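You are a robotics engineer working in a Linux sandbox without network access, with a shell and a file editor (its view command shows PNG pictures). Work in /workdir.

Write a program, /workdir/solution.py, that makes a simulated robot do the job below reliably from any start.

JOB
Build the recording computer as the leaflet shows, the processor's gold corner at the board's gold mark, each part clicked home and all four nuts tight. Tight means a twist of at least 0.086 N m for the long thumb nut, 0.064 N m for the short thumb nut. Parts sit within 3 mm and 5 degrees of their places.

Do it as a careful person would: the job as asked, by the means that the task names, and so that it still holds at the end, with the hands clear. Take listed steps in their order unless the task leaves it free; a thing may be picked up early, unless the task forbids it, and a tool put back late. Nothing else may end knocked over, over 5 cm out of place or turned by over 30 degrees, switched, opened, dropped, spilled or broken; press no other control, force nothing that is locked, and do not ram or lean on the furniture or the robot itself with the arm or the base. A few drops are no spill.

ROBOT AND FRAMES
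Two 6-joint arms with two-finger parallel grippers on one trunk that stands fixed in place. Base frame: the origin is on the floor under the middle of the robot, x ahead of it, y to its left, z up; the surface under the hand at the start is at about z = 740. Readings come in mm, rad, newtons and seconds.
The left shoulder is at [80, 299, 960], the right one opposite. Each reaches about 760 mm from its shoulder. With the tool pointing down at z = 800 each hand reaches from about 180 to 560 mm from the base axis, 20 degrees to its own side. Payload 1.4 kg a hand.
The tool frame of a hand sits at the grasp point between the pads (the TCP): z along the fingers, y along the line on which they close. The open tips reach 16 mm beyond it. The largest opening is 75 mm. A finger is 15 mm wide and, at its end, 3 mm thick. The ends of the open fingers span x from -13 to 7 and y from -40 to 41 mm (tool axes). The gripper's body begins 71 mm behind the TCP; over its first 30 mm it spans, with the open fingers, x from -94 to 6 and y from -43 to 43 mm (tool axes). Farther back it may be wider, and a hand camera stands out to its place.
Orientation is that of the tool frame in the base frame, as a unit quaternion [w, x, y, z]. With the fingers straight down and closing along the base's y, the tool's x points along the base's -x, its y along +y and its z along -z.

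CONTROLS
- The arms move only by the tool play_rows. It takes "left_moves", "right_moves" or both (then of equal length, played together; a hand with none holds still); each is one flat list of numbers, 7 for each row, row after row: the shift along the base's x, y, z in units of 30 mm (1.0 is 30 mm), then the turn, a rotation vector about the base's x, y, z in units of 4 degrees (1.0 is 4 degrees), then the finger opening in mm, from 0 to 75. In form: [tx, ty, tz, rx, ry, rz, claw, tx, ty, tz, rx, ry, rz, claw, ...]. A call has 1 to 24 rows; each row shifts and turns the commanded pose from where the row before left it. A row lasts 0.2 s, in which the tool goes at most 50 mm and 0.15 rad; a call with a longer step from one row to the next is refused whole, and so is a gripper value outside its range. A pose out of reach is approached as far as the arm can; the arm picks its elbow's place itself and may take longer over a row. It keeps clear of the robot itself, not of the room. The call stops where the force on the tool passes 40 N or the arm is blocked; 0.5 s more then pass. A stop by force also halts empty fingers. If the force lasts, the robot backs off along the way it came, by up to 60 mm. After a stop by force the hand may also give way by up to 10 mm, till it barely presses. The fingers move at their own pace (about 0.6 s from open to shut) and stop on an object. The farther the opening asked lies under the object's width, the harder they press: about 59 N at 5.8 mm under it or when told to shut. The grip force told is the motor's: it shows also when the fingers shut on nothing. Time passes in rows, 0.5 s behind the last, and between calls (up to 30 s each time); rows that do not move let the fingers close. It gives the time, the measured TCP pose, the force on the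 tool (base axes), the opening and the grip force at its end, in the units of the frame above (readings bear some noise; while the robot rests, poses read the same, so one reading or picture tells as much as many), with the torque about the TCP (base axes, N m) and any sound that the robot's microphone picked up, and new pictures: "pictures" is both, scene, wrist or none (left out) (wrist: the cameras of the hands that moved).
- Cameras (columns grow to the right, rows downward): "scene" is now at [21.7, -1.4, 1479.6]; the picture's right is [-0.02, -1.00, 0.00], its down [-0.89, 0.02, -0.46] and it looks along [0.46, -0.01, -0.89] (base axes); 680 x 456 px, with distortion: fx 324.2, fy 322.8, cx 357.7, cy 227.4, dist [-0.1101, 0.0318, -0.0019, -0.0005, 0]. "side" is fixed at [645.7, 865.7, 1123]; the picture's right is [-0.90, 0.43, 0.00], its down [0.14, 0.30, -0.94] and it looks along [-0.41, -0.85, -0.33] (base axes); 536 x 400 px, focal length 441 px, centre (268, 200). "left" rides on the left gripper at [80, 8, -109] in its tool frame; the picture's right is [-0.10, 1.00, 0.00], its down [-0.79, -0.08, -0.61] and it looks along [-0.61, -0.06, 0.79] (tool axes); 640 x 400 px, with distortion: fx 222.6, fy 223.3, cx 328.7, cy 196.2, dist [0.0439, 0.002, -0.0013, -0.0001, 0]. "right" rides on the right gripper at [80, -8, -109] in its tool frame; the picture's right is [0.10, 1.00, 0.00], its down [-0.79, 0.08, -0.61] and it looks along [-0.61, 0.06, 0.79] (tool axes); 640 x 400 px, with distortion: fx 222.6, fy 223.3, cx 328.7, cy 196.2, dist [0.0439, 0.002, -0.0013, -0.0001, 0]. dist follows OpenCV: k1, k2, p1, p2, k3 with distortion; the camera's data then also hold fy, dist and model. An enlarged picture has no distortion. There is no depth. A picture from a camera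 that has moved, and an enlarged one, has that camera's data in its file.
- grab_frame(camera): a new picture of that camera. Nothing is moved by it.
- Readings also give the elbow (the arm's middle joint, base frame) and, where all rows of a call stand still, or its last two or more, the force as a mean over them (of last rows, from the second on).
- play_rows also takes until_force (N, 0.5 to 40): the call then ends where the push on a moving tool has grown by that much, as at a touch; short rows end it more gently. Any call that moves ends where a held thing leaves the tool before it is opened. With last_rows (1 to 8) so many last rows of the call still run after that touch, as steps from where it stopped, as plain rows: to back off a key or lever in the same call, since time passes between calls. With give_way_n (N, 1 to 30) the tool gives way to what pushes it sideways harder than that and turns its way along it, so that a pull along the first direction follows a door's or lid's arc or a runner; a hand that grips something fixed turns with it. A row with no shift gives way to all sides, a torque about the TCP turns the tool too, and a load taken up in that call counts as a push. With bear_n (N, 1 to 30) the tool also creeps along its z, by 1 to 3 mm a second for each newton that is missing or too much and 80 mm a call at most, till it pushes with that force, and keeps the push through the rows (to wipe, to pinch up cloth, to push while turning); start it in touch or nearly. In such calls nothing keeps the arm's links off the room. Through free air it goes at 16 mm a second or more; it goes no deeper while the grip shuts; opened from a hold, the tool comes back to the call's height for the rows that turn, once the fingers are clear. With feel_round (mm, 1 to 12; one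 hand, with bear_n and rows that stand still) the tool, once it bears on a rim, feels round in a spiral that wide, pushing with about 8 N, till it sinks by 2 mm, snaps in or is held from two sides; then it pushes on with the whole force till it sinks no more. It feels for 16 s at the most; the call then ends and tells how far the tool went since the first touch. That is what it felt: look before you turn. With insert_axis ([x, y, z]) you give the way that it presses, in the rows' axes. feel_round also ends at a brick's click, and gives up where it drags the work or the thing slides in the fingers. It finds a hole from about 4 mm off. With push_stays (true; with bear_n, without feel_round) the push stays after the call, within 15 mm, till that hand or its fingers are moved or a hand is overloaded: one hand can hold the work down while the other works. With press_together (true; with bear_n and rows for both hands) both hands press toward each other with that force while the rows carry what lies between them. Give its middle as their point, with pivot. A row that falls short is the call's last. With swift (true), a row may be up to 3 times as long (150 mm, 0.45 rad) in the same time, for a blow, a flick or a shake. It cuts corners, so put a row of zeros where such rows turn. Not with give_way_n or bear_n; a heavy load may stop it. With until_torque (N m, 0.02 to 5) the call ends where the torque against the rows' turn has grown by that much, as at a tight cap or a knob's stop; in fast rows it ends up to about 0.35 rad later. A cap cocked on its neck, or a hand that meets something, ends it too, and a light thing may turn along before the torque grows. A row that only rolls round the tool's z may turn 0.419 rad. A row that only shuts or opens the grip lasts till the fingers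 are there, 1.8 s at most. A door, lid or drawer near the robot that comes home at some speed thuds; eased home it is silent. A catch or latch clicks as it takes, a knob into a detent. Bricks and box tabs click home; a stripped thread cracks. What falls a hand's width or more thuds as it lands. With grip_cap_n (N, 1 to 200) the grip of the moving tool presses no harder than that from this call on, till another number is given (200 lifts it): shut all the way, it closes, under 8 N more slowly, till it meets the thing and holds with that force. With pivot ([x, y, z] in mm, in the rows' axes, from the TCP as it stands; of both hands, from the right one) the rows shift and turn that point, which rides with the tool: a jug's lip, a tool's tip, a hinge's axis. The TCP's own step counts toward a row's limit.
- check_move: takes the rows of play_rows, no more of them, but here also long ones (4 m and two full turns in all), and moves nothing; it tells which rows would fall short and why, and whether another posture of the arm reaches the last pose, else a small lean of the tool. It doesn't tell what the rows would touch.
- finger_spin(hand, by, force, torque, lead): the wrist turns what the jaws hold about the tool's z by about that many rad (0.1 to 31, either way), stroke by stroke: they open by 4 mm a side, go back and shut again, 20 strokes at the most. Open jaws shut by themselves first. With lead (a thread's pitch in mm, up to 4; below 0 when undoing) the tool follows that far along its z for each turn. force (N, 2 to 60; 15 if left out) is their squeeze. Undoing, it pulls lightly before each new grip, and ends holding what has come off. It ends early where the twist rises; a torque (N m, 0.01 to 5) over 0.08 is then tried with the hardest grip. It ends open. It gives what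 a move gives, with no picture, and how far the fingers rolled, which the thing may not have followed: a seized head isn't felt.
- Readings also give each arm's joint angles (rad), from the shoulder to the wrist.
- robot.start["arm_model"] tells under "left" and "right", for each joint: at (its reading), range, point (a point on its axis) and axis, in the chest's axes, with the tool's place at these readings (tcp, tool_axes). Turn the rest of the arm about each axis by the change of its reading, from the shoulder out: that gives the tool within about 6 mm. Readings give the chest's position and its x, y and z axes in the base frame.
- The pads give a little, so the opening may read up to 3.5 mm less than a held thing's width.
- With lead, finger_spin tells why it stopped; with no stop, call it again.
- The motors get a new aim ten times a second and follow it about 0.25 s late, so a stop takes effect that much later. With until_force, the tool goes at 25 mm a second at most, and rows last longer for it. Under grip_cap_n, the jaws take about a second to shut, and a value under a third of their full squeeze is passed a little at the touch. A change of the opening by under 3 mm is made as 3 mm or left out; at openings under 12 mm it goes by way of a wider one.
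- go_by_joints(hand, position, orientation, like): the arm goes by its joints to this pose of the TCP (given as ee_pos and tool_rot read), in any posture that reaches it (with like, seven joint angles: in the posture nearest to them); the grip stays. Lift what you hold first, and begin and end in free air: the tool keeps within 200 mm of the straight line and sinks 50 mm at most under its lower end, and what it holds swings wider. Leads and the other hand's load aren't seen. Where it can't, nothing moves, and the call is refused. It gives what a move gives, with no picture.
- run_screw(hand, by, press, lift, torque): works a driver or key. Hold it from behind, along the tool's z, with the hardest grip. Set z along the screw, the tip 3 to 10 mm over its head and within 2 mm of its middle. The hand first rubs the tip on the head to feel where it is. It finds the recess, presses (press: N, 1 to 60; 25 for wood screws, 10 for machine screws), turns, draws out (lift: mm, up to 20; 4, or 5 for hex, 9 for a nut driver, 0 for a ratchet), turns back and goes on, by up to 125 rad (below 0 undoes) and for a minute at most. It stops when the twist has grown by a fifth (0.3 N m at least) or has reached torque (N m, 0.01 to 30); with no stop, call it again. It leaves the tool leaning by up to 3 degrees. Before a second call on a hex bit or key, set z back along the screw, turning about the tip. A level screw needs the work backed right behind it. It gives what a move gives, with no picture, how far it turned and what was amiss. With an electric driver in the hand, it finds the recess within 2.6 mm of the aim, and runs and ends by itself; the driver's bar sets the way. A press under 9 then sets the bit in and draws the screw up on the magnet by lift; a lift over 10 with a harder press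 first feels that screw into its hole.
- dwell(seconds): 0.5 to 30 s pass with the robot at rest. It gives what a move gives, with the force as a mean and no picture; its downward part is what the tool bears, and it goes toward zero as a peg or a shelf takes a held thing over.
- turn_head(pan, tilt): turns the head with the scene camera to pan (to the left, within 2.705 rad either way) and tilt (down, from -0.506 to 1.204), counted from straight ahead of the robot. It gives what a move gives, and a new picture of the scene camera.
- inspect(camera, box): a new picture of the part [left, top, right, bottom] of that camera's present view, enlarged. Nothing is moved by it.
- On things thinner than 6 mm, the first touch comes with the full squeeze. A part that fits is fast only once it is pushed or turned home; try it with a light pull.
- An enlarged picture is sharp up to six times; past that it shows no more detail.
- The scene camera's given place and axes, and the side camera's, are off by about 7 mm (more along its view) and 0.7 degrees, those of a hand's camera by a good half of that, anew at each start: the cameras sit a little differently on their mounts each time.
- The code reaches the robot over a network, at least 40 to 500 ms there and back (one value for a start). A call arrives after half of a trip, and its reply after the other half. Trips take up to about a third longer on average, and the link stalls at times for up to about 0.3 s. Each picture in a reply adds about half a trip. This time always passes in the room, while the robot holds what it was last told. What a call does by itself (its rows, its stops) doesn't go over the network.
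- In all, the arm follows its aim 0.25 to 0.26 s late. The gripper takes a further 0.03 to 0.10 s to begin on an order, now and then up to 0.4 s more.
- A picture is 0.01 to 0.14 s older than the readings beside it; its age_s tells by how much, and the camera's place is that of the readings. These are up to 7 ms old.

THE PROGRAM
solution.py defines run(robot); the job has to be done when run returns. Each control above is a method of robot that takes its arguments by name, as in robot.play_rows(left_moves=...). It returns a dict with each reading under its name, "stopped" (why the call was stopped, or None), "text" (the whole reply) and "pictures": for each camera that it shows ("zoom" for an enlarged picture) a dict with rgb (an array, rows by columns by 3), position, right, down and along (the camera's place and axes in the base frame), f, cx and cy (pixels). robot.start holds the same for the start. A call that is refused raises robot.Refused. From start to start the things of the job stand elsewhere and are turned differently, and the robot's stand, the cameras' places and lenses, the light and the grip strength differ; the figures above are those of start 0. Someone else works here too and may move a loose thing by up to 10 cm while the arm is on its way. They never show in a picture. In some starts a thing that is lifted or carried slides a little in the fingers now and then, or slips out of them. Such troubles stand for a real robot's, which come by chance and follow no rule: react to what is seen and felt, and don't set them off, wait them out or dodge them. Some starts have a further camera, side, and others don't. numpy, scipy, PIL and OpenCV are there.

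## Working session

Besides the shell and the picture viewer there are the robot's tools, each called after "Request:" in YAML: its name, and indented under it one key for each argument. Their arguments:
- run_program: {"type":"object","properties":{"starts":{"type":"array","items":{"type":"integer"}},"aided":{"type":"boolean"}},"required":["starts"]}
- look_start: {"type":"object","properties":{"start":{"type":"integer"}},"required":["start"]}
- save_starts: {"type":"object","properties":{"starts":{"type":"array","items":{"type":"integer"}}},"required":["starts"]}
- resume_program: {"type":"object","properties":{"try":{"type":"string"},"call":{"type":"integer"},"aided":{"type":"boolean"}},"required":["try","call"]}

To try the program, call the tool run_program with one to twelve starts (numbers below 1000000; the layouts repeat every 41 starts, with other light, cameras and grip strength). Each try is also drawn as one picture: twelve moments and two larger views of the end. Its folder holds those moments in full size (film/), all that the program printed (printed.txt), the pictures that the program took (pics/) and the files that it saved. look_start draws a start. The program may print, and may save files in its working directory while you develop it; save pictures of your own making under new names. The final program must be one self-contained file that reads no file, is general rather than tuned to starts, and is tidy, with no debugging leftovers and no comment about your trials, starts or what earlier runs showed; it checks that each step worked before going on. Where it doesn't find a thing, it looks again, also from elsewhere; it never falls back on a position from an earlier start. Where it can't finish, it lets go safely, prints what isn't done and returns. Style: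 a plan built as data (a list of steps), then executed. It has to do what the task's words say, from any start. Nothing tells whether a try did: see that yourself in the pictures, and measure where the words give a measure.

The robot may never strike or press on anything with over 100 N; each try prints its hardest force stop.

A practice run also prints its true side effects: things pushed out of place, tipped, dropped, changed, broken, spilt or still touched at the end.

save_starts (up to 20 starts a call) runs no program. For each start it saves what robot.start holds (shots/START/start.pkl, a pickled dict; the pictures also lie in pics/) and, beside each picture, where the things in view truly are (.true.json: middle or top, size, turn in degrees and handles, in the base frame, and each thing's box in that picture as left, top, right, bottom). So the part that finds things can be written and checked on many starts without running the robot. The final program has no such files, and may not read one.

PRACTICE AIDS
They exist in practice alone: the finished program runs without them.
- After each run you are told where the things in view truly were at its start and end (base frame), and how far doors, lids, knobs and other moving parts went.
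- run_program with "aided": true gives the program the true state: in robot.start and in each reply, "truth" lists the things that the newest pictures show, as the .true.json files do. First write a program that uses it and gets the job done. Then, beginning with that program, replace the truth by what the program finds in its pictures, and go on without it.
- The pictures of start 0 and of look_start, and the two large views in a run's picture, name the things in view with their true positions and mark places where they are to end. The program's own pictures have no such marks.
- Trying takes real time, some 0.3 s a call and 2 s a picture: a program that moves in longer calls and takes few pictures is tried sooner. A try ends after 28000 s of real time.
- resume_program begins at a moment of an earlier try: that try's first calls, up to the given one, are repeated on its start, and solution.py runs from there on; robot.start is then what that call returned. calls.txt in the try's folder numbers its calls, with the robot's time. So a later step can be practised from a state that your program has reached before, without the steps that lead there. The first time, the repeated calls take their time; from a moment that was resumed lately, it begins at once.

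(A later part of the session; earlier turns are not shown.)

```bash
cd /workdir; sed -n 1,260p src/h_skills.py
```

```text
from g_planning import *

CALIBRATION_VIEWS = [(0.5, 0, (330, 330, 950)), (-0.5, 0.3, (420, 400, 930)), (1.2, 0, (360, 200, 930)), (0.5, 0, (330, 330, 950))]
SEARCH_SPOTS = [(175, y) for y in (-330, -150, -500, 330, 500, 100)] + list(itertools.product((380, 590), (-400, 400, 0)))
AROUND = [(0, 0), (-90, 0), (70, 70), (70, -70)]
OUTER_SEATS = MEMORY_SLOTS + POSTS + BAYS + [(-80, -108)]
EASY = 245, 600     # the span of x in which seats are easily reached
DRAW = 36.0         # mm by which the frame may be drawn from where it stood
PITCH = 0.7         # mm that a nut sinks in a turn
FIRM = (3, 6, 9, 12, 16, 20, 24, 28)        # N with which a part is pushed, stage by stage, till it clicks
GENTLE = FIRM[:3]
ROCKING = [(1, 0), (1, 0), (-1, 0), (-1, 0), (0, 1), (0, 1), (0, -1), (0, -1), (0, 0)]
SQUEEZE = 34.0      # N of the grip that turns a nut; the fingers slip on it at about 0.22 N m
TIGHT = 0.15        # N m at which a nut counts as tight
PECKS = [(r * np.cos(a), r * np.sin(a)) for r, a in zip([0] * 2 + [0.7] * 3 + [1.4] * 3, rad([0, 0, 0, 120, 240, 60, 180, 300]))]


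# ---------------------------------------------------------------- what the hands can do

class Worker:
    """Moves, takes, seats and tightens, and checks each of these."""

    def __init__(self, robot, kinds):
        self.rig = Rig(robot)
        self.bench = Bench(self.rig, kinds)
        self.spoiled = []           # arms and tool poses with which something went wrong in the present step
        self.attempt = None         # the arm and tool pose that are being tried

    # moving

    @staticmethod
    def parking(arm):
        return downward(-0.3 * arm.side, 0.15, (215, -560 * arm.side, 1000))

    def other(self, arm):
        return self.rig.arms[arm is self.rig.arms[0]]

    def check(self, arm):
        """Makes sure that the held thing is still in the hand."""
        if arm.held and not arm.has_hold():
            if arm.width > 0.3 * arm.grasped[2] + 1:
                arm.grasped = arm.hold, 1.0, arm.width
                raise Unseen(f"the {arm.held.kind.name} has turned in the hand")
            thing, arm.held, self.attempt = arm.held, None, None
            self.bench.strike_off(thing)
            raise Astray(f"the {thing.kind.name} has left the hand")

    def arrive(self, arm, reply, target):
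        """Makes sure that a move through free air has arrived; if the arm has only drifted, it goes on from where it is."""
        for last in (False, True):
            self.check(arm)
            if not reply["stopped"] and np.dot(apart(arm.pose, target), (1, 3)) < 18:
                return
            LOG("  drift", ST(target, arm.pose), arm.read("force"), reply["stopped"])
            if last or reply["stopped"] or norm(arm.read("force")) > 14:
                arm.play([arm.reading])
                raise Trouble(f"the {arm.hand} arm did not get there")
            self.rig.call("dwell", seconds=3)
            arm.command, arm.trail = arm.reading, np.zeros(6)
            reply = arm.go(target, 5, until_force=14)

    def move(self, arm, target, pace=8.0, mm=None):
        """A short, straight move; it ends within so many mm if these are given."""
        self.arrive(arm, arm.go(target, pace), target)
        if mm:
            arm.settle(target, mm)

    def travel(self, arm, target, opening=None, alone=True):
        """Goes to a pose on a way clear of all things; the other arm makes room first."""
        other = self.other(arm)
        if alone and not other.held:
            self.park(other)
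        arm.trail, arm.opening = np.zeros(6), arm.opening if opening is None else opening
        way = find_way(arm, target, self.bench.bodies(arm.held) + other.bodies(other.pose))
        LOG(" travel", arm.hand, len(way), target[:3, 3], "tilt %.0f" % np.degrees(np.arccos(np.clip(-target[2, 2], -1, 1))))
        if DROP(arm, [tool_pose(arm.side, q) for q in way]): self.check(arm)  # dev
        self.arrive(arm, arm.play([tool_pose(arm.side, q) for q in way]), target)
        if len(way) > 10 and np.dot(apart(arm.command, arm.reading), (1, 3)) > 5:
            arm.command = arm.reading

    def park(self, arm):
        if apart(arm.pose, self.parking(arm))[0] > 45:
            self.travel(arm, self.parking(arm), alone=False)

    # looking

    def prepare(self):
        """Clears the head's view, surveys the table and teaches each arm where it truly is."""
        for arm in self.rig.arms:
            arm.go(self.parking(arm), 36)
        self.bench.survey()
        for arm in self.rig.arms:
            for count, (yaw, tilt, (x, y, z)) in enumerate(CALIBRATION_VIEWS):
                self.travel(arm, downward(yaw * arm.side, tilt, (x, -y * arm.side, z)))
                if not count:
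                    arm.find_mount()
                self.bench.look(arm)
        self.search()

    def survey(self):
        for arm in self.rig.arms:
            self.park(arm)
        self.bench.survey()

    def view(self, point, *things):
        """Takes a hand's camera to a point, or to the things there. Gives the arm and its picture."""
        found = viewpoint(self.bench, np.array(point, float), *things)
        if not found:
            return None, None
        self.travel(*found, 75)
        return found[0], self.bench.look(found[0])

    def verify(self):
        """Takes a close look at each part that is in doubt, and forgets it if it is not there. True if all were there."""
        bench, count = self.bench, len(self.bench.things)
        for thing in [thing for thing in bench.things if thing.kind in bench.kinds and thing.doubtful]:
            arm, picture = self.view(thing.middle, thing)
            if arm and not bench.sight(arm, thing, 5) and not bench.seek(picture, thing):
                bench.lost.remove(thing)
        return len(bench.things) == count

    def search(self):
        """Looks with the hands' cameras for the parts that the head has not surely found."""
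        bench = self.bench
        for _ in range(4):
            if self.verify():
                break
            self.survey()
        spots = [thing.spot[:2] + offset for thing in bench.lost for offset in AROUND] + SEARCH_SPOTS
        for spot in spots:
            picture = bench.missing() and self.view((*spot, TABLE))[1]
            if picture:
                DUMP("search", picture, bench.things, bench.lost)  # dev
                bench.things += Finder(picture, bench.bodies(), bench.ghosts).parts(bench.missing(), 0.55)
                bench.find_strays(StrayFinder(picture, bench.bodies(), bench.ghosts), 200)
                SHOT(picture, bench.bodies(), "search")
                self.verify()

    def sight(self, arm, thing, mm, others=()):
        """Finds a resting thing precisely with a hand's camera, and gives its pose."""
        picture = self.bench.look(arm)
        if not (self.bench.sight(arm, thing, mm, others) or others and self.bench.sight(arm, thing, mm)):
            found = self.bench.seek(picture, thing)
            trouble = Trouble if found and norm(found.middle - thing.middle) < 15 else Astray
            raise trouble(f"the {thing.kind.name} is not as it was seen")
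        return thing.pose

    # taking and putting

    def take(self, thing, stance, grasp, planner):
        """Takes a thing, from its rest or from the other hand, with the tool at a pose in the thing's frame."""
        arm, giver, pose = stance.arm, self.bench.holder(), thing.pose
        self.attempt = arm, stance.tool
        lift = stance.lift(thing.kind)
        afar = [self.bench.head_view(thing.surround(12))] if thing.rest.mm > 2 and not giver else []
        actual = replace(stance, place=pose, likeness=grasp @ inv(stance.grasp.pose))
        self.travel(arm, stance.away(max(HOVER, lift + 0.4 * HOVER)) @ actual.tool, planner.opening(stance))
        for doubt in (5, 1.5):
            pose = self.bench.sight_held(arm, giver, pose, doubt) if giver else self.sight(arm, thing, doubt, afar)
            actual.place = pose
            if not giver and (arm.calibration.room(actual.tool) < 0 or np.isinf(planner.tightness(actual, grace=2))):
                raise Trouble(f"the {thing.kind.name} needs another grasp")
            self.move(arm, stance.away(lift) @ actual.tool, 6, 0.7 + doubt / 5)
        reply = arm.go(actual.tool, 4, until_force=16)
        LOG("  approach", round(lift), arm.opening, reply["stopped"], arm.read("force"), ST(actual.tool, arm.pose))
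        if reply["stopped"] and apart(arm.pose, actual.tool)[0] > 4:
            self.move(arm, stance.away(lift) @ actual.tool)
            raise Trouble(f"the fingers met something beside the {thing.kind.name}")
        arm.settle(actual.tool, 0.7)
        arm.grip(0, 12 if stance.lean else 200)
        centred = shift(z=-12) @ inv(grasp)
        arm.hold = shift(z=12) @ nudged(centred, step_to(centred, shift(z=-12) @ inv(arm.pose) @ pose) * (0, 1, 0, 1, 0, 1))
        if stance.lean:
            arm.go(shift(z=16) @ actual.tool, 2)
            LOG("  drawn", np.degrees(stance.lean), arm.width, arm.read("force"), ST(actual.tool, arm.pose))
            arm.grip(0)
        LOG(" grip", arm.hand, arm.width, stance.grasp.width, "F", arm.read("force"), ST(pose @ grasp, arm.pose))
        if not stance.grasp.fits(arm.width):
            self.let_go(arm, planner.opening(stance), stance.away(lift))
            raise Astray(f"the {thing.kind.name} was not caught")
        unsure = giver or stance.lean or thing.rest.mm > 2 or arm.doubt > 1.5
        arm.held, arm.grasped = thing, (arm.hold, 1.0 if unsure else 0.25, arm.width)
        if giver:
            giver.held = None
            giver.grip(min(giver.width + 12, 75))
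            giver.go(giver.pose @ shift(z=-1.5 * HOVER), 8)
            self.park(giver)
        else:
            for way in [stance.away(mm) @ arm.pose for mm in [CLEAR] * bool(stance.slant) + [HOVER]]:
                self.move(arm, way)
        self.check(arm)
        self.bench.check_hold(arm, [arm.close_up(thing.surround(8))])

    def let_go(self, arm, opening, retreat):
        """Opens the fingers and makes a move away."""
        arm.held = None
        arm.grip(opening)
        self.move(arm, retreat @ arm.pose)

    def put_down(self, arm, place):
        """Sets the held thing down on the table, turned as in a pose."""
        thing = arm.held
        place = shift(z=TABLE - apply(place, thing.kind.shape.wire)[:, 2].min()) @ place
        self.attempt = arm, place @ inv(arm.hold)
        self.travel(arm, shift(z=HOVER) @ place @ inv(arm.hold))
        self.bench.look(arm)
        with contextlib.suppress(Unseen):
            self.bench.check_hold(arm, [arm.close_up(thing.surround(8))])
        self.move(arm, shift(z=4) @ place @ inv(arm.hold), 8, 1.0)
        arm.go(shift(z=-0.5) @ place @ inv(arm.hold), 1.5, until_force=12)
        self.check(arm)
        self.let_go(arm, min(arm.width + 9, 75), shift(z=HOVER))
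        thing.eye = thing.middle + Z
        thing.rest = min((rest for rest in thing.kind.rests if rest.height == 0), key=lambda rest: place[2, :3] @ rest.down,
                         default=thing.rest)
        thing.pose = thing.settled()

    def lay_aside(self, arm):
        """Puts the held thing down wherever that can be done."""
        thing = arm.held
        obstacles = self.bench.bodies(thing) + SURROUNDINGS
        for tilt, yaw, spot in itertools.product((0, 0.3, 0.6), (0, 0.8, -0.8), free_spots(self.bench, thing)):
            place = downward(yaw, tilt, (*spot, 0)) @ arm.hold
            place = shift(z=TABLE - apply(place, thing.kind.shape.wire)[:, 2].min()) @ place
            tool = place @ inv(arm.hold)
            if (arm.calibration.room(tool) > 0.1 and clearance(arm.bodies(tool, 75), obstacles, 1) > 0
                    and clearance([(thing.kind.shape, place)], self.bench.bodies(thing), 12) > 10):
                return self.put_down(arm, place)
        raise Trouble(f"there is no room for the {thing.kind.name}")

    def choose(self, step):
        """The part for a step, its planner and the stances by which it gets to its seat."""
        holder, seat = self.bench.holder(), self.bench.frame.pose @ step.seat
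        if holder and holder.held.kind is not step.kind: holder.held = holder.grip(75) and self.bench.strike_off(holder.held); raise Astray("wrong part")  # dev
        things = [holder.held] if holder else [t for t in self.bench.things if t.kind is step.kind and t.seat is None]
        if not things:
            self.search()
            self.bench.ghosts.clear()
            raise (Astray if step.kind in self.bench.missing() else Trouble)(f"no {step.kind.name} was in sight")
        best = np.inf, None
        for least, thing in itertools.product((1.0, -2.0), sorted(things, key=lambda thing: norm(thing.middle - seat[:3, 3]))):
            if best[0] < (2.5 if least > 0 else np.inf):
                break
            planner = Planner(self.bench, thing, seat, step.rise, self.spoiled, least)
            cost, stances = planner.route(holder)
            best = (cost, (thing, planner, stances)) if cost < best[0] else best
        LOG("route %.1f" % best[0], best[1] and [s.arm.hand[0] + "a" * s.in_air + "%.0f" % np.degrees(np.arccos(np.clip(-s.tool[2, 2], -1, 1))) for s in best[1][2]])
        if best[1]:
            return best[1]
        if holder:
            self.lay_aside(holder)
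        else:
            arm, _ = self.view(things[0].middle, things[0])
            if arm:
                self.sight(arm, things[0], 5)
        raise Trouble(f"the {step.kind.name} cannot be brought to its place as it lies")

    def fetch(self, step):
        """Gets the part for a step into the hand that will seat it. Gives that arm and the part's pose in the frame."""
        thing, planner, stances = self.choose(step)
```

```bash
cd /workdir; sed -n 260,500p src/h_skills.py
```

```text
        thing, planner, stances = self.choose(step)
        frame, planned = self.bench.frame.pose, thing.pose
        for take, put in zip(stances[::2], stances[1::2]):
            grasp = inv(planned) @ take.square
            if take.arm.held is not thing:
                self.take(thing, take, grasp, planner)
            planned = put.tool @ inv(grasp)
            self.attempt = put.arm, put.tool
            if put is stances[-1]:
                return put.arm, inv(frame) @ planned
            if put.in_air:
                self.travel(put.arm, planned @ inv(put.arm.hold))
            else:
                self.put_down(put.arm, planned)
                thing.pose = planned = put.place
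                thing.rest = min((rest for rest in thing.kind.rests if rest.height == 0), key=lambda rest: planned[2, :3] @ rest.down)

    # seating

    def align(self, arm, seat, rise):
        """Brings the held part just over its seat. Gives the seat's pose as that arm sees it."""
        thing = arm.held
        foot = thing.kind.shape.wire
        self.bench.follow_frame()
        self.travel(arm, shift(z=rise + HOVER) @ self.bench.frame.pose @ seat @ inv(arm.hold))
        for _ in range(5):
            pictures, frame = self.bench.views(arm, np.vstack([thing.surround(6), thing.surround(2, self.bench.frame.pose @ seat)]))
            self.bench.check_hold(arm, pictures)
            target = shift(z=rise + 3) @ frame @ seat
            miss = norm((apply(thing.pose, foot) - apply(target, foot)) * (1, 1, 0.4), axis=1).max()
            LOG("  miss %.2f" % miss, ST(target, thing.pose))
            if arm.calibration.room(target @ inv(arm.hold)) < 0:
                raise Trouble(f"the {thing.kind.name} has turned in the hand")
            if miss > 2.5:
                self.move(arm, target @ inv(arm.hold), 6, 0.8)
            else:
                arm.settle(target @ inv(arm.hold), 0.5)
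                break
        return frame @ seat

    def sink(self, arm, level, step):
        """Lowers the held part towards a level of the tool, at first only just past the rim; True if it got down."""
        rim = step.rise - step.thread
        last = (min(rim - 2, 4), 9 if rim < 8 else max(3.5, rim - 10)) if step.clicks else (-1.5, min(0.4 * rim, 3.5) + 1.5)
        for depth, allowed in [(rim - 5.5, 3.2)] * (rim > 8) + [last]:
            if arm.pose[2, 3] - level[2, 3] > depth + 1:
                arm.go(shift(z=depth) @ level, 2, until_force=12)
                self.check(arm)
            LOG(" lower", "h %.1f" % (arm.pose[2, 3] - level[2, 3]), "F", arm.read("force"), arm.read("wrist_torque") * 10, ST(level, arm.pose), self.rig.sounds)
            if arm.pose[2, 3] - level[2, 3] > depth + allowed:
                return False
        return True

    def rock(self, arm, level, pushes):
        """Pushes the held part down with each of the forces and rocks it a little, till it clicks. True if it did."""
        height, sideways = max(arm.pose[2, 3] - level[2, 3], 0), (level @ arm.hold)[:3, :2]
        flex = 0.95 - 0.75 * level[2, 2] ** 2
        for push in pushes:
            base = shift(z=height - min(push / 6, 2, height)) @ level
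            reply = arm.play([arm.command_for(base, min(push / 2, 4) * sideways @ way - push * Z) for way in ROCKING])
            LOG("  press", push, arm.read("force"), arm.read("wrist_torque") * 10, ST(level, arm.pose), self.rig.sounds, reply["stopped"])
            if reply["stopped"] or "snap" in self.rig.sounds or norm(arm.read("force")) > 32:
                break
            height = np.clip(arm.pose[2, 3] - level[2, 3] + flex * push, min(height, 4), height)
        base = shift(z=0.5) @ level if "snap" in self.rig.sounds else base
        arm.play([arm.command_for(base, -push * share * Z * (not reply["stopped"])) for share in (1, 0.7, 0.4, 0.15, 0)])
        self.check(arm)
        return "snap" in self.rig.sounds

    def on_stud(self, arm, seat):
        """Whether the held nut is round its stud rather than beside it."""
        pictures, frame = self.bench.views(arm, arm.held.surround(10))
        self.bench.check_hold(arm, pictures)
        LOG("  on stud", ST(frame @ seat, arm.held.pose))
        return norm((inv(frame @ seat) @ arm.held.pose)[:2, 3]) < 3.5

    def insert(self, arm, level, step):
        """Brings the held part from just over its seat down to a level of the tool. True if it got home."""
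        self.rig.sounds = ""
        if not self.sink(arm, level, step):
            if self.rock(arm, level, GENTLE):
                return True
            if not self.sink(arm, level, step):
                return False
        if step.thread:
            return self.on_stud(arm, step.seat)
        return self.rock(arm, level, FIRM if step.clicks else GENTLE) or not step.clicks

    def fit(self, step):
        """Fetches a part and seats it, aiming a little aside if it does not go in; a nut is only put on its stud."""
        arm, seat = self.fetch(step)
        thing, rested = arm.held, shift(z=step.thread)
        for x, y in PECKS:
            level = rested @ self.align(arm, shift(x, y) @ seat, step.rise) @ inv(arm.hold)
            if self.insert(arm, level, step):
                break
            self.move(arm, shift(z=step.rise + 12 - arm.pose[2, 3] + level[2, 3]) @ arm.pose, 4)
            arm.grasped = arm.hold, 1.0, arm.grasped[2]
        else:
            raise Trouble(f"the {thing.kind.name} does not go home")
        retreat = shift(z=max(HOVER, lift_for(arm.pose, thing.body)))
        arm.held, thing.seat, thing.pose = None, rested @ seat, self.bench.frame.pose @ rested @ seat
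        self.let_go(arm, min(arm.grasped[2] + 8, 75), retreat)
        self.bench.follow_frame()
        self.confirm(arm, thing, step)

    def confirm(self, arm, thing, step):
        """Checks by eye that a part that has been let go sits in its seat; if not, it counts as loose again."""
        off = self.bench.measure(arm, thing, thing.seat, 1.5, 1.5)
        if off is None and not step.clicks:
            self.bench.strike_off(thing)
            raise Astray(f"the {thing.kind.name} is not in its seat")
        aside, height, lean = (4, 4, 6) if step.clicks else (2, 3 if step.thread else 1.6, 4)
        if off is not None and (norm(off[:2, 3]) > aside or not -4 < off[2, 3] < height or off[2, 2] < np.cos(rad(lean))):
            thing.pose, thing.seat, thing.eye = thing.pose @ off, None, thing.middle + Z
            thing.rest = Rest(-Z, thing.pose[2, 3] - TABLE, 2, 2.5)
            raise Trouble(f"the {thing.kind.name} sits askew")

    def draw(self, step):
        """Draws the frame a little by its heat sink, if some seats lie too near to the trunk or too far from it."""
        bench = self.bench
        bench.follow_frame()
        ahead = apply(bench.frame.pose, [(x, y, 0) for x, y in OUTER_SEATS])[:, 0]
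        wanted = (EASY[0] - ahead.min()) * (ahead.min() < EASY[0] - 12) + (EASY[1] - ahead.max()) * (ahead.max() > EASY[1] + 12)
        wanted = np.clip(bench.frame.pose[0, 3] + wanted, *pm(DRAW, bench.home)) - bench.frame.pose[0, 3]
        loose = [thing.body for thing in bench.things[1:] if thing.seat is None and thing.kind is not BRINK]
        way = next((shift(mm) for mm in wanted * np.linspace(1, 0.3, 8)
                    if abs(mm) > 8 and clearance([(FRAME.shape, shift(mm) @ bench.frame.pose)], loose) > 10), None)
        LOG("draw", ahead.min(), ahead.max(), wanted, way is not None and way[0, 3])
        if way is None:
            return
        handle = next(thing for thing in bench.things if thing.kind is step.kind)
        planner = Planner(bench, handle, handle.pose, 0, self.spoiled)
        stance = next((s for s in planner.ends("seat", planner.holds) if s.arm.calibration.room(way @ s.tool) > 0.1), None)
        if not stance:
            return
        arm, self.attempt, grasp = stance.arm, (stance.arm, stance.tool), inv(bench.frame.pose) @ stance.tool
        self.travel(arm, shift(z=stance.lift(step.kind) + 0.4 * HOVER) @ stance.tool, planner.opening(stance))
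        tool = bench.views(arm, handle.surround(10))[1] @ grasp
        self.move(arm, tool, 6, 1.0)
        arm.grip(0)
        LOG("  drawn", arm.width, arm.read("force"), ST(tool, arm.pose))
        arm.go(way @ tool, 2)
        for _ in range(5):
            LOG("  drawn", arm.width, arm.read("force"), ST(tool, arm.pose))
            short = (way @ tool - arm.pose)[0, 3] + 6 * np.sign(way[0, 3])
            if short * np.sign(way[0, 3]) < 4 or norm(arm.read("force")) > 30:
                break
            arm.play(between(arm.command, shift(0.6 * short) @ arm.command, 1.5, 1))
        LOG("  drawn", arm.width, arm.read("force"), ST(tool, arm.pose))
        arm.play(between(arm.command, arm.reading, 6, 0.02))
        bench.move_frame(shift((arm.pose - tool)[0, 3]) @ bench.frame.pose)
        self.let_go(arm, 75, shift(z=stance.lift(step.kind) + 0.4 * HOVER))
        self.survey()
        LOG("drawn by", bench.frame.pose[0, 3] - bench.home)

    # screwing

    def stroke(self, arm, poses, axis):
        """Grips a nut at the first of the poses, turns it through them and lets go. True if it resisted."""
        arm.grip(0, SQUEEZE)
        if not 15 < arm.width < 21.5:
            self.let_go(arm, 28, shift(z=HOVER))
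            raise Astray("the nut is not between the fingers")
        reply = arm.follow(poses[1:], until_torque=TIGHT)
        twist = arm.read("wrist_torque")[2] + np.cross(arm.pose[:3, 3] - axis, arm.read("force"))[2] / 1000
        LOG("  stroke %.2f" % twist, "F", arm.read("force"), arm.width, ST(poses[-1], arm.pose), self.rig.sounds, reply["stopped"])
        arm.grip(28)
        return twist > TIGHT or bool(reply["stopped"])

    def wind(self, arm, poses, axis, turns):
        """Turns a nut, stroke by stroke, till it resists twice in a row or for so many turns. Gives them and whether it did."""
        made, resisted = 0.0, 0
        while True:
            resisted = resisted + 1 if self.stroke(arm, poses, axis) else 0
            reached = int(np.argmin([apart(arm.pose, pose)[1] for pose in poses]))
            made += reached * apart(*poses[:2])[1] / 360
            if resisted > 1 or made > turns:
                return made, resisted > 0
            self.arrive(arm, arm.follow(poses[reached::-1]), poses[0])

    def tighten(self, step):
        """Screws a nut down till the fingers slip on it, and checks that it has sunk onto its seat."""
        nut = next((thing for thing in self.bench.things if thing.kind is step.kind and thing.seat is not None
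                    and apart(thing.seat, step.seat)[0] < 12), None)
        if not nut:
            self.fit(step)
            return self.tighten(step)
        self.bench.follow_frame()
        frame, seat = self.bench.frame.pose, step.seat
        found = Planner(self.bench, nut, frame @ seat, 0, self.spoiled).stroke()
        if not found:
            raise Trouble("there is no room to turn the nut")
        (stance, span), height = found, nut.seat[2, 3] - seat[2, 3]
        arm, self.attempt = stance.arm, (stance.arm, stance.tool)
        arc = [inv(frame) @ about((frame @ seat)[:3, 3], turn(Z * -a)) @ stance.tool
               for a in np.linspace(0, span, math.ceil(span / 0.14) + 1)]
        LOG("strokes", arm.hand, round(np.degrees(span)), height)
        for _ in range(3):
            self.travel(arm, shift(z=HOVER) @ frame @ arc[0], 28)
            frame = self.bench.views(arm, nut.surround(15))[1]
            self.move(arm, frame @ arc[0], 6, 1.0)
            arm.trail = np.zeros(6)
            turns, resisted = self.wind(arm, [frame @ tool for tool in arc], (frame @ seat)[:3, 3], max(height, 0) / PITCH + 2)
            self.move(arm, shift(z=HOVER) @ arm.pose)
            self.bench.follow_frame()
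            nut.seat = shift(z=max(height - turns * PITCH, 0) / 2) @ seat
            nut.pose = self.bench.frame.pose @ nut.seat
            off = self.bench.measure(arm, nut, seat, 0.3, (0.2, 0.2, 2.5))
            if off is None:
                self.bench.strike_off(nut)
                raise Astray("the nut has left its stud")
            if off[2, 3] < 1.8 and (resisted or height < 1.8):
                nut.seat = seat
                return
            height, nut.seat = off[2, 3], shift(z=off[2, 3]) @ seat
        raise Trouble("the nut does not get tight")

    # coming back from trouble

    def recover(self, trouble):
        """Brings hands and knowledge into a state from which a step can be tried again."""
        self.spoiled += [self.attempt] if self.attempt else []
        self.attempt = None
        for arm in self.rig.arms:
            if not arm.held and arm.opening == 0:
                arm.grip(arm.width + 10)
        holder = self.bench.holder()
        if isinstance(trouble, Unseen) and holder:
            thing = holder.held
            self.lay_aside(holder)
            self.bench.strike_off(thing)
        if isinstance(trouble, Astray):
            self.survey()
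```

```bash
cd /workdir; cat src/g_planning.py
```

```text
from f_bench import *

HOVER = 30.0        # mm between a grasp and the pose from which it is approached
CLEAR = 12.0        # mm by which a part has to be lifted to be clear of its rack or pin
ROOMY = 30.0        # mm that a travelling hand keeps from all things
TRUNK_GAP = 4.0
SURROUNDINGS = [(TABLE_TOP, np.eye(4)), (TRUNK, np.eye(4))]
MEETING_PLACES = np.array([axes(*R.T, place) for place in ((360, 0, 960), (430, 0, 940))
                           for R in Rotation.random(1500, random_state=0).as_matrix()])


# ---------------------------------------------------------------- planning who takes a part how

def opening_for(grasp, gap=4.0):
    return min(75.0, grasp.width + 2 * gap)


def free_spots(bench, thing):
    """Places with room for a thing, well within what surely is table."""
    grid = np.array(list(itertools.product(np.arange(220, 600, 20), np.arange(-460, 461, 20), [TABLE + 8])))
    free = np.min([(apply(inv(T), grid) @ planes[:, :3].T + planes[:, 3]).max(1)
                   for shape, T in bench.bodies(thing) for planes, _, _ in shape.solids], 0)
    good = bench.on_table(grid, 10)
    good &= free > min(thing.kind.shape.ball()[1] + 18, 0.8 * free[good].max())
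    chosen = set()
    for aim in ((330, -330), (330, 330), (260, 0), (300, -150), (300, 150), (420, -250), (420, 250), (430, -400)):
        fault = norm(grid[good, :2] - aim, axis=1) - 2 * np.minimum(free[good], 90)
        chosen |= {tuple(grid[good][fault.argmin(), :2])} if good.any() else set()
    return sorted(chosen)


def viewpoint(bench, point, *but):
    """An arm and a pose from which its camera sees a point, or the things there, from close by; None if there is none."""
    options = [(arm, downward(yaw, tilt, point) @ shift(50, 0, -back), tilt + back / 400) for arm in bench.rig.arms
               for yaw in rad(np.arange(0, 360, 30)) for tilt in (0, 0.35, 0.7) for back in (125, 175)]
    options = [(fault - 3 * min(arm.calibration.room(T), 0.3), arm, T) for arm, T, fault in options if arm.calibration.room(T) > 0.08]
    obstacles, screens = bench.bodies() + SURROUNDINGS, SURROUNDINGS[1:] + (bench.bodies(*but) if but else [])
    return next(((arm, T) for _, arm, T in sorted(options, key=lambda option: option[0])
                 if clearance(arm.bodies(T, 75), obstacles, 25) > 20
                 and not hidden(screens, (T @ arm.mount)[:3, 3], np.array([point if but else point - 25 * X]))[0]), None)


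@dataclass(eq=False)
class Stance:
    """An arm with a grasp on a part that is in some place."""
    arm: Arm
    grasp: Grasp
    place: np.ndarray           # the part's pose
    likeness: np.ndarray        # the turn of the part in which the grasp is meant
    cost: float = 0.0
    in_air: bool = False
    lean: float = 0.0           # rad by which the tool leans across the part, until that is drawn out of its rack
    slant: float = 0.0          # by how much the way up bends away from the trunk, once the part is clear of its rest

    @property
    def square(self):
        """The tool's pose without the lean."""
        return self.place @ self.likeness @ self.grasp.pose

    @property
    def tool(self):
        return self.square @ about((0, 0, 12), turn(X * self.lean)) if self.lean else self.square

    @property
    def way(self):
        """The direction from which the tool comes and in which it goes."""
        return -self.tool[:3, 2] if self.in_air else Z

    def away(self, mm):
        return shift(*mm * self.way + self.slant * max(mm - CLEAR, 0) * X)

    def trunk_gap(self, top):
        return min(self.arm.trunk_gap(self.away(mm) @ self.tool) for mm in (0, CLEAR, 2 * CLEAR, top))

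    def lift(self, kind):
        return min(lift_for(self.tool, (kind.shape, self.place), self.way), HOVER if self.in_air else 3 * HOVER)


class Planner:
    """Finds stances that bring a part to its seat: take, put, and in between set down and take again, or hand over."""

    def __init__(self, bench, thing, seat, rise, spoiled=(), least=1.0):
        self.bench = bench
        self.thing = thing
        self.kind = thing.kind
        self.rise = rise
        self.spoiled = spoiled
        self.least = least          # the gap (mm) that the fingers have to keep
        self.obstacles = SURROUNDINGS + [other.body for other in bench.things if other is not thing and not (
            other.kind is PIN_BOARD and clearance([thing.body], [other.body], 0) < -4)]
        self.holds = list(itertools.product(bench.rig.arms, self.kind.grasps))
        self.places = {"start": thing.pose[None], "seat": seat[None], "air": MEETING_PLACES, "table": self.spots()}
        self.costs = functools.cache(self.costs)
        self.checked = functools.cache(self.checked)
        self.tipped = functools.cache(self.tipped)
        self.link = functools.cache(self.link)

    def spots(self):
        """Poses in which the part may be set down."""
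        rests = [rest for rest in self.kind.rests if rest.height == 0 and self.kind not in (MEMORY, DRIVE)
                 and (self.kind.folds == 0 or rest.down[2] < -0.99 or self.kind in (GRAPHICS, SOUND) and not rest.rare)]
        poses = [shift(*spot) @ self.kind.resting(rest, yaw) for spot in free_spots(self.bench, self.thing) for rest in rests
                 for yaw in rad(np.arange(0, 360 / ((self.kind.folds or 360) if abs(rest.down[2]) > 0.99 else 1), 30))]
        others = self.obstacles[len(SURROUNDINGS):]
        return np.array([T for T in poses if clearance([(self.kind.shape, T)], others, 12) > 10]).reshape(-1, 4, 4)

    def costs(self, hold, where):
        """What a hold costs in each place and likeness, going by reach and tilt alone."""
        arm, grasp = hold
        tools = self.places[where][:, None] @ (self.kind.likenesses[:1 if where == "air" else None] @ grasp.pose)
        room = arm.calibration.room(tools)
        if where == "air":
            room = np.minimum(room, arm.calibration.room(tools @ shift(z=-1.5 * HOVER)))
            cost = 3 * np.maximum(0.5 - room, 0) + np.maximum(tools[..., 2, 2], 0)
        else:
            room = np.minimum(room, arm.calibration.room(shift(z=HOVER + self.rise * (where == "seat")) @ tools) + 0.02)
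            tilt = np.arccos(np.clip(-tools[..., 2, 2], -1, 1))
            cost = 5 * np.maximum(0.2 - room, 0) + (0.7 if where != "seat" else 2.0 if self.kind.folds else 5.0) * tilt ** 2
            cost += 3 * abs(tools[..., 2, 1]) * (self.kind.folds == 0)
            low = (tools[..., 2, :3] @ np.vstack(PALM.corners).T).min(-1) + tools[..., 2, 3]
            room = np.where((tilt > 1.6) | (low < TABLE + 6), 0, room)
        return np.where(room > 0.04, cost, np.inf)

    def tightness(self, stance, rise=0.0, grace=0.0):
        """What the tight spots of a stance cost; infinite if the hand would keep less than the least gap."""
        gap, least, top = np.inf, self.least - grace, max(HOVER + rise, stance.lift(self.kind) + 0.4 * HOVER)
        trunk = stance.trunk_gap(top)
        if trunk < TRUNK_GAP + 1.2 * (least - 1) or stance.arm.calibration.room(stance.away(top) @ stance.tool) < 0.01 - grace / 50:
            return np.inf
        for mm in (0, 0.5 * HOVER, top):
            bodies = stance.arm.bodies(stance.away(mm) @ stance.tool, opening_for(stance.grasp, 3))
            gap = min(gap, clearance(bodies[:2], self.obstacles, 5) + (0.8 if mm == 0 else 0))
            gap = min(gap, (clearance(bodies[2:], self.obstacles, 10) - 1.5) / 1.7) if gap >= least else gap
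            if gap < least or stance.in_air and clearance(bodies + [(self.kind.shape, stance.place)], self.obstacles, 30) < 30:
                return np.inf
        return 1.5 / max(gap, 1) - 0.3 + 2 * max(1 - gap, 0) + (3 if rise else 0.7) * (1 - trunk / 30) ** 2

    def opening(self, stance):
        """The opening that leaves the fingers about as much room inside as outside."""
        gaps = {gap: clearance(finger_bodies(stance.tool, opening_for(stance.grasp, gap)), self.obstacles, 6) for gap in (7, 5.5, 4)}
        return opening_for(stance.grasp, next(gap for gap in gaps if gaps[gap] > min(gap - 2, gaps[4] - 0.3)))

    def blindness(self, stance):
        """What it costs that other things hide the part from the hand's camera."""
        wire = self.kind.shape.wire
        points = apply(stance.place, wire[np.linspace(0, len(wire) - 1, 60).astype(int)])
        points = points[points[:, 2] >= np.median(points[:, 2]) - 1]
        eye = (stance.away(0.7 * HOVER) @ stance.tool @ stance.arm.mount)[:3, 3]
        return 12 * max(hidden(self.obstacles[1:], eye, points).mean() - 0.3, 0) ** 2 / 0.49

    def checked(self, hold, where, place, likeness):
        """The stance with all its costs, or None if it would touch something."""
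        stance = Stance(*hold, self.places[where][place], self.kind.likenesses[likeness], in_air=where == "air")
        if where == "start" and self.kind is SOUND and self.thing.rest is SOUND.rests[0] and apply(hold[1].pose, 16 * Z)[2] > 51:
            while abs(stance.lean) < 0.2 and stance.arm.trunk_gap(stance.tool) < TRUNK_GAP + 2:
                stance.lean += 0.08 * np.sign(stance.square[0, 1])
        if where == "start" and stance.trunk_gap(1.4 * HOVER) < 20:
            stance.slant = 0.8
        stance.cost = self.costs(hold, where)[place, likeness] + self.tightness(stance, self.rise * (where == "seat"))
        stance.cost += 15 * abs(stance.lean)
        stance.cost += self.blindness(stance) if where in ("start", "table") and stance.cost < np.inf else 0
        stance.cost += sum(3.0 for arm, T in self.spoiled if arm is stance.arm and max(apart(T, stance.tool)) < 12)
        return stance if stance.cost < np.inf else None

    def ends(self, where, holds):
        """The best stance of each hold at the start or the seat, cheapest first."""
        best = []
        for hold in holds:
            costs, stances = self.costs(hold, where)[0], []
            for likeness in np.argsort(costs)[:np.isfinite(costs).sum()]:
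                if all(stance.cost > costs[likeness] + 0.1 for stance in stances):
                    stances += filter(None, [self.checked(hold, where, 0, likeness)])
            best += sorted(stances, key=lambda stance: stance.cost)[:1]
        return sorted(best, key=lambda stance: stance.cost + stance.grasp.cost)

    def set_down(self, giver, taker):
        """Stances in which one hold sets the part down and another takes it."""
        costs = [self.costs(hold, "table") for hold in (giver, taker)]
        total = costs[0].min(1, initial=np.inf) + costs[1].min(1, initial=np.inf)
        for place in np.argsort(total)[:min(8, np.isfinite(total).sum())]:
            pair = [next(filter(None, (self.checked(hold, "table", place, likeness)
                                       for likeness in np.argsort(cost[place])[:4] if cost[place, likeness] < np.inf)), None)
                    for hold, cost in zip((giver, taker), costs)]
            if all(pair):
                return 2.0 + pair[0].cost + pair[1].cost, pair

    def tipped(self, hold):
        """A short nut may be let go tipped a little, and falls into its rest; so a hold may pass for these."""
        arm, grasp = hold
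        turns = [about((0, 0, 12), turn(Y * rad(angle))) for angle in (-15, 15) if self.kind is SHORT_NUT]
        return [(arm, replace(grasp, pose=grasp.pose @ T)) for T in turns]

    def hand_over(self, giver, taker):
        """Stances in which one hand passes the part to the other."""
        options = []
        for likeness in self.kind.likenesses[::1 if self.kind.folds else 3]:
            hold = taker[0], Grasp(likeness @ taker[1].pose, taker[1].width, 0)
            hands = [hand_bodies(grasp.pose, opening_for(grasp, 6)) for _, grasp in (giver, hold)]
            gap = clearance([hands[0][2]], hands[1], 32) / 4
            gap = min(gap, clearance([hands[1][2]], hands[0][:2], 32) / 4) if gap > 3 else gap
            gap = min(gap, clearance(hands[0][:2], hands[1][:2], 8)) if gap > 3 else gap
            if gap > 3:
                total = (self.costs(giver, "air") + self.costs(hold, "air"))[:, 0]
                for place in np.argsort(total)[:min(3, np.isfinite(total).sum())]:
                    pair = [self.checked(one, "air", place, 0) for one in (giver, hold)]
                    if all(pair) and clearance(*(s.arm.bodies(s.tool, 20)[2:] for s in pair), 20) > 12:
                        pair[1] = Stance(*taker, pair[1].place, likeness, pair[1].cost, True)
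                        options.append((2.5 + 8 / gap + pair[0].cost + pair[1].cost, pair))
                        break
        return min(options, key=lambda option: option[0], default=None)

    def link(self, giver, taker):
        """The cheapest way, and its cost, for the part to pass from one hold to another."""
        options = [self.set_down(giver, taker)]
        options += [] if options[0] else [self.set_down(hold, taker) for hold in self.tipped(giver)]
        options += [self.hand_over(giver, taker)] if giver[0] is not taker[0] and self.kind is not SHORT_NUT else []
        return min(filter(None, options), key=lambda option: option[0], default=None)

    def route(self, holder=None):
        """The cost and the stances, in pairs for taking the part and for putting it; no stances if there is no way."""
        if holder:
            hold = holder, Grasp(inv(holder.hold), holder.grasped[2] + 1, 0)
            firsts, lasts = [Stance(*hold, self.thing.pose, np.eye(4))], self.ends("seat", self.holds + [hold])
        else:
            firsts, lasts = self.ends("start", self.holds), self.ends("seat", self.holds)
        pairs = [(a.cost + a.grasp.cost + b.cost + 2 * b.grasp.cost, a, b) for a in firsts for b in lasts]
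        pairs.sort(key=lambda entry: entry[0])
        cost, best = min(((cost, [a, b]) for cost, a, b in pairs if (a.arm, a.grasp) == (b.arm, b.grasp)),
                         key=lambda entry: entry[0], default=(np.inf, None))
        for count, (ends, a, b) in enumerate(pairs):
            if ends + 2.5 > cost or count > (300 if best else 1500):
                break
            link = self.link((a.arm, a.grasp), (b.arm, b.grasp))
            if link and ends + link[0] < cost:
                cost, best = ends + link[0], [a, *link[1], b]
        order = np.random.default_rng(0).random(len(self.holds)) + [grasp.cost for _, grasp in self.holds]
        groups = [[entry for entry in pairs if (entry[1].arm is entry[2].arm) == same][:48:12] for same in (True, False)]
        for count, (k, (ends, a, b)) in enumerate(itertools.product(np.argsort(order), groups[0] + groups[1])):
            if best and count > 2500:
                break
            one = ends + 7 < cost and self.link((a.arm, a.grasp), self.holds[k])
            two = one and ends + one[0] + 3 < cost and self.link(self.holds[k], (b.arm, b.grasp))
            if two and ends + one[0] + two[0] < cost:
                cost, best = ends + one[0] + two[0], [a, *one[1], *two[1], b]
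        return cost, best

    def stroke(self):
        """The stance from which a seated nut is best turned clockwise, and through what angle; None if there is none."""
        def longest(good):
            runs = [next(n for n in range(15) if n == 14 or not good((first - n) % 24)) for first in range(24)]
            return max(runs), int(np.argmax(runs))

        def roomy(hold):
            return hold[0].calibration.room(self.places["seat"] @ self.kind.likenesses @ hold[1].pose) > 0.1

        def worth(hold, run):
            return run - 3 * self.costs(hold, "seat")[0].min() - 10 * hold[1].cost - 5 * any(
                arm is hold[0] for arm, _ in self.spoiled)

        free = {hold: roomy(hold) & np.isfinite(self.costs(hold, "seat")[0]) for hold in self.holds}
        bounds = {hold: longest(lambda k: free[hold][k])[0] for hold in self.holds}
        best = -np.inf, None
        for hold in sorted((hold for hold in bounds if bounds[hold] > 2), key=lambda hold: -worth(hold, bounds[hold])):
            if worth(hold, bounds[hold]) > best[0]:
                run, first = longest(lambda k: free[hold][k] and self.checked(hold, "seat", 0, k))
                if run > 2 and worth(hold, run) > best[0]:
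                    best = worth(hold, run), (self.checked(hold, "seat", 0, first), rad(15) * (run - 1))
        return best[1]


# ---------------------------------------------------------------- planning the way of an arm

def find_way(arm, target, obstacles):
    """Joint angles along a way to the target that keeps more clear of all things the farther it is from its ends."""
    calibration, rng = arm.calibration, np.random.default_rng(0)
    first, last = calibration.q, calibration.joints(target)

    @functools.cache
    def place_and_gap(*q):
        T = calibration.true_pose(q=np.array(q))
        movers = arm.bodies(T) + ([(arm.held.kind.shape, T @ arm.hold)] if arm.held else [])
        gap = min(clearance(movers, obstacles + SURROUNDINGS[1:], ROOMY), 0.4 * clearance(movers, SURROUNDINGS[:1], ROOMY / 0.4))
        reckoned = clearance(hand_bodies(tool_pose(arm.side, np.array(q)), 75), SURROUNDINGS[1:], ROOMY / 2)
        return T[:3, 3], min(gap, 2 * reckoned, 3 * fold(arm.side, np.array(q), T))

    def clear(q, roomy, rate):
        place, gap = place_and_gap(*q)
        ends = [place_and_gap(*end) for end in (first, last)]
        return gap >= min(roomy, *(min(0.7 * room, room) - 0.5 + rate * norm((place - end) * (1, 1, 0.15)) for end, room in ends))

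    def stretch(a, b):
        count = max(1, math.ceil((abs(b - a) @ (450, 450, 350, 250, 200, 120)) / 45))
        return [a + (b - a) * k / count for k in range(1, count + 1)]

    def slowed(way):
        """The way with more steps where it is narrow."""
        counts = [1 + int(min(place_and_gap(*a)[1], place_and_gap(*b)[1]) < 16) for a, b in zip(way, way[1:])]
        return [a + (b - a) * (k + 1) / count for a, b, count in zip(way, way[1:], counts) for k in range(count)]

    backed = [T for end in (arm.pose, target) for mm in (40, 90, 150) for T in (shift(z=mm) @ end, end @ shift(z=-mm))]
    backed = [calibration.joints(T) for T in backed if calibration.room(T) > 0.02]
    for width, *need in ((0, ROOMY, 0.2), (0.2, ROOMY, 0.2), (0, 20, 0.1), (0.35, 20, 0.1), (0.2, 12, 0.05), (0.5, 12, 0.05), (0.3, 8, 0)):
        candidates = backed + [first + (last - first) * rng.random() + width * (rng.normal(size=6) - (0, 1, 0, 0, 0, 0))
                               for _ in range(30 if width else 0)]
        nodes = [first, last] + [q for q in candidates if room_of(q) > 0.02 and tool_pose(arm.side, q)[0, 3] > 150 and clear(q, *need)]
        lengths = norm((np.array(nodes)[:, None] - nodes) * (3, 3, 2, 1, 1, 0.5), axis=2) + 0.2
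        for _ in range(100):
            total, after = dijkstra(lengths, indices=1, return_predecessors=True)
            if np.isinf(total[0]):
                break
            chain = [0]
            while chain[-1] != 1:
                chain.append(after[chain[-1]])
            legs = list(zip(chain, chain[1:]))
            blocked = next(((a, b) for a, b in legs if not all(clear(q, *need) for q in stretch(nodes[a], nodes[b])[:-1])), None)
            if not blocked:
                return slowed([first] + [q for a, b in legs for q in stretch(nodes[a], nodes[b])])
            lengths[blocked] = lengths[blocked[::-1]] = np.inf
    raise Trouble(f"there is no clear way for the {arm.hand} arm")
```

```bash
cd /workdir; cat src/devlog.py; cat dev/t_survey.py; cat dev/x.py; cat /tmp/ed1.py; ls dev; df -h /workdir | tail -1
```

```text
"""dev only: logging hooks, stripped by the build"""
import os,sys,time,numpy as np
sys.path.insert(0,'/workdir/dev')
inrun='/runs/' in os.getcwd()
state={'n':0,'rig':None,'truth':{}}
def LOG(*a):
    if inrun:
        r=state['rig']; np.set_printoptions(precision=1,suppress=True,linewidth=200)
        a=[str(x).replace('np.float64','') for x in a if x is not None and not (isinstance(x,str) and not x)]
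        with open('log.txt','a') as f: f.write(' '.join(a+(['@%d/%.0f cpu%.0f'%(r.robot.n,r.readings['time'],time.process_time())] if r and not a[0].startswith('  ') else []))+'\n')
def ST(A,B):
    from a_geometry import step_to
    s=step_to(A,B); return '[%.1f %.1f %.1f|%.1f %.1f %.1f]'%tuple(np.r_[np.degrees(s[:3]),s[3:]])
def SHOT(picture,bodies,name):
    if inrun and picture is not None:
        import hook,cv2
        r=state['rig']; state['n']+=1
        cv2.imwrite('o%04d_%d%s.jpg'%(r.robot.n,state['n']%10,name),hook.draw(picture,bodies)[...,::-1],[cv2.IMWRITE_JPEG_QUALITY,85])
def MARK(job,name):
    if inrun:
        import hook; hook.checkpoint(job,state['rig']); LOG('=====',name); state['step']=name
def RESUME(robot,make,plan):
    import hook
    spy=hook.Spy(robot); got=hook.restore(spy)
    worker,left=(got[0],[plan[k] for k in got[1]]) if got else (make(spy),list(plan))
    state['rig']=worker.rig
    return worker,left
def PLAYED(arm,rows,reply):
    if inrun:
        with open('plays.txt','a') as f: f.write('%d %.0f %s r%d %s F%s w%.1f\n'%(arm.rig.robot.n,arm.rig.readings['time'],arm.hand[0],rows,ST(arm.command,arm.reading),np.round(arm.read('force')).astype(int).tolist(),arm.width))
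def DUMP(name,*objects):
    if inrun:
        import hook,cv2,copy
        def small(o):
            if hasattr(o,'rgb') and hasattr(o,'screens'):
                o=copy.copy(o); o.cache={}; o.rgb=cv2.imencode('.png',o.rgb)[1]
            return o
        hook.dump([small(o) for o in objects],'d%04d_%s.pkl'%(state['rig'].robot.n,name))
DROPS={'p':0.0,'done':set()}
def DROP(arm,commands):
    """dev: lets a part fall on its first carry, by chance"""
    import random
    if not inrun or not arm.held or id(arm.held) in DROPS['done'] or len(commands)<12: return False
    DROPS['done'].add(id(arm.held)); key=state.get('step')
    rnd=random.Random(os.getcwd()+str(key))
    if key in DROPS['done'] or rnd.random()>DROPS['p']: DROPS['done'].add(key); return False
    DROPS['done'].add(key); k=rnd.randint(3,min(14,len(commands)*6//10))
    arm.play(commands[:k]); LOG('DROP',arm.held.kind.name,k,arm.held.middle); arm.play(commands[k:k+1],min(arm.width+14,75)); arm.play([arm.command],75); arm.grip(0)
    return True
def OVERTIME(rig): return rig.readings['time']>state.get('limit',3600)
__all__=['LOG','ST','SHOT','MARK','RESUME','PLAYED','DUMP','DROP','OVERTIME']
"""t_survey.py RUN:START ... : first survey from a run's pictures"""
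from hook import *
from i_job import *
import json,re
NAMES={'frame':'open computer frame','fan':'cooling fan','long nut':'long thumb nut','short nut':'short thumb nut'}
def tiles(d):
    fs=sorted(glob.glob(d+'/pics/*_zoom.json'),key=lambda f:int(f.split('/')[-1].split('_')[0])); out=[]
    for f in fs:
        j=json.load(open(f))
        if j['position'][2]<1300: break
        out.append(Picture(cv2.imread(f[:-5]+'.png')[...,::-1].copy(),j['f'],(j['cx'],j['cy']),camera_pose(j)))
    return out
def truth(d):
    T={}
    for l in open(d+'/truth.txt'):
        if int(l.split()[0])>8: break
        for e in l.split(' ',1)[1].strip().split('; '):
            m=re.match(r'(.*) \[(.*)\] y(\S+) t(\S+)',e); T[(m[1],m[2])]=(m[1],np.array(eval(m[2])),m[3],m[4])
    return list(T.values())
class Fake:
    def __init__(s): s.start=pickle.load(open('/workdir/shots/0/start.pkl','rb'))
def parked():
    rig=Rig(Fake())
    for a in rig.arms: a.calibration.q=joints_for(a.side,Worker.parking(a))
    return Bench(rig,[]).screens()
class R:
    arms=[]
    def call(s,*a,**k): return {'pictures':{'scene':s.shot}}
def bench_of(d):
    t=tiles(d); M=mosaic(t); M.screens=parked(); r=R(); P=t[0].pose
    r.shot=dict(position=P[:3,3],right=P[:3,0],down=P[:3,1],along=P[:3,2])
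    b=Bench(r,PARTS); b.panorama=lambda:M; b.survey(); del b.panorama
    return b,M
if __name__=='__main__':
  ims=[]
  for a in sys.argv[1:]:
    run,s=a.split(':'); d='/workdir/runs/%s_start%s'%(run,s); t0=time.time(); b,M=bench_of(d); tr=truth(d); out=[]
    off=np.r_[[t for t in tr if 'frame' in t[0]][0][1][:2]-apply(b.frame.pose,[18,0,0])[:2],0]
    for x in b.things[1:]:
        k=x.kind; c=[t for t in tr if t[0]==NAMES.get(k.name,k.name)]; e=''
        if c:
            t=min(c,key=lambda t:norm(x.middle+off-t[1])); dd=norm(x.middle+off-t[1]); tilt=np.degrees(np.arccos(np.clip(x.pose[2,2],-1,1)))
            if (dd>17 and not(k is DRIVE and 30<dd<42)) or abs(tilt-float(t[3]))>6: e=' ERR(%.0f,%.0f/%s at %s)'%(dd,tilt,t[3],x.middle.round())
        if e or 0<x.score<0.55 or k is LONG_NUT: out.append('%s %.2f%s'%(k.name,x.score,e))
    print(s,'%.0fs'%(time.time()-t0),[k.name for k in b.missing()],', '.join(out),flush=True)
    pickle.dump([(x.kind.name,x.pose,x.kind.rests.index(x.rest) if x.rest in x.kind.rests else 0) for x in b.things],open('found%d.pkl'%(int(s)%41),'wb'))
    c=M.cut(np.array([[130,-600,740],[130,-120,740],[480,-120,740],[480,-600,740]]),0.7); ims.append(cv2.resize(draw(c,b.bodies()),(480,400)))
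  ims=ims[:6]; ims+=[0*ims[0]]*(-len(ims)%3); cv2.imwrite('/workdir/v/s%s.png'%os.environ.get('O',''),np.vstack([np.hstack(ims[i:i+3]) for i in range(0,len(ims),3)])[...,::-1])
from t_survey import *
import d_finding
old=Finder.near
def near(self,kind,seed,*a,**k):
    r=old(self,kind,seed,*a,**k)
    if kind in (GRAPHICS,): print(kind.name,seed.round(),r and (round(r.score,2),r.middle.round(),r.rest.down.round(1)))
    return r
Finder.near=near
b,M=bench_of('/workdir/runs/040_start23')
for t in b.things[1:]:
    s,T=t.body; rows=s.outline(apply(inv(T),M.eye)); P=apply(T,rows[:,:3]); k=~hidden([t.body],M.eye,P)
    h=hidden(b.bodies(t)+M.screens,M.eye,P[k]); print(t.kind.name,round(t.score,2),t.middle.round(),'shown %.2f'%np.average(~h,weights=rows[k,7]))
f=Finder(M,b.bodies()[:3])
ev=likeness(f.view.smooth(), f.wood, 'grey')
cv2.imwrite('/workdir/v/s.png',np.hstack([f.view.rgb[...,::-1],np.dstack([ev*255]*3),np.dstack([np.clip(f.corners*1000,0,255)]*3),np.dstack([f.interest(f.view,2)*255]*3)]).astype(np.uint8))
import re
def sub(f,a,b,n=1):
    p='/workdir/src/'+f; s=open(p).read(); assert s.count(a)>=1,(f,a[:60]); assert n==0 or s.count(a)==n,(f,a[:60],s.count(a)); open(p,'w').write(s.replace(a,b))
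T004.pkl
__pycache__
arm_left.pkl
arm_right.pkl
ba.py
ba1.py
base.py
bias.py
board_par.pkl
cams.pkl
cards.pkl
charts0.pkl
ck.py
found0.pkl
found1.pkl
found10.pkl
found11.pkl
found12.pkl
found13.pkl
found14.pkl
found15.pkl
found16.pkl
found17.pkl
found18.pkl
found19.pkl
found2.pkl
found23.pkl
found27.pkl
found28.pkl
found3.pkl
found31.pkl
found32.pkl
found33.pkl
found34.pkl
found35.pkl
found36.pkl
found37.pkl
found38.pkl
found39.pkl
found4.pkl
found40.pkl
found5.pkl
found6.pkl
found7.pkl
found8.pkl
found9.pkl
hook.py
lg.sh
lib.py
loc7.pkl
m_arm.py
m_board.py
m_board2.py
m_finger.py
m_grip.py
m_k.py
m_parts.py
m_play.py
m_play2.py
m_snd.py
m_trunk.py
m_trunk2.py
m_trunk3.py
m_world.py
meas.py
meas_old.py
ov.py
pic.py
replay.py
sh.py
sheet.py
side0.pkl
survey_script.py
t1.py
t_b2.py
t_body.py
t_body2.py
t_brink.py
t_draw.py
t_find.py
t_hold.py
t_lim.py
t_loc.py
t_nut.py
t_nuts.py
t_palm.py
t_plan.py
t_pose.py
t_press.py
t_r.py
t_re.py
t_seed.py
t_side.py
t_st.py
t_survey.py
t_w2.py
t_w3.py
t_way.py
t_way2.py
t_why.py
tab.py
truths.py
world0.pkl
x.py
x1.py
x2.py
/dev/vda        252G   29G   53G  36% /
```

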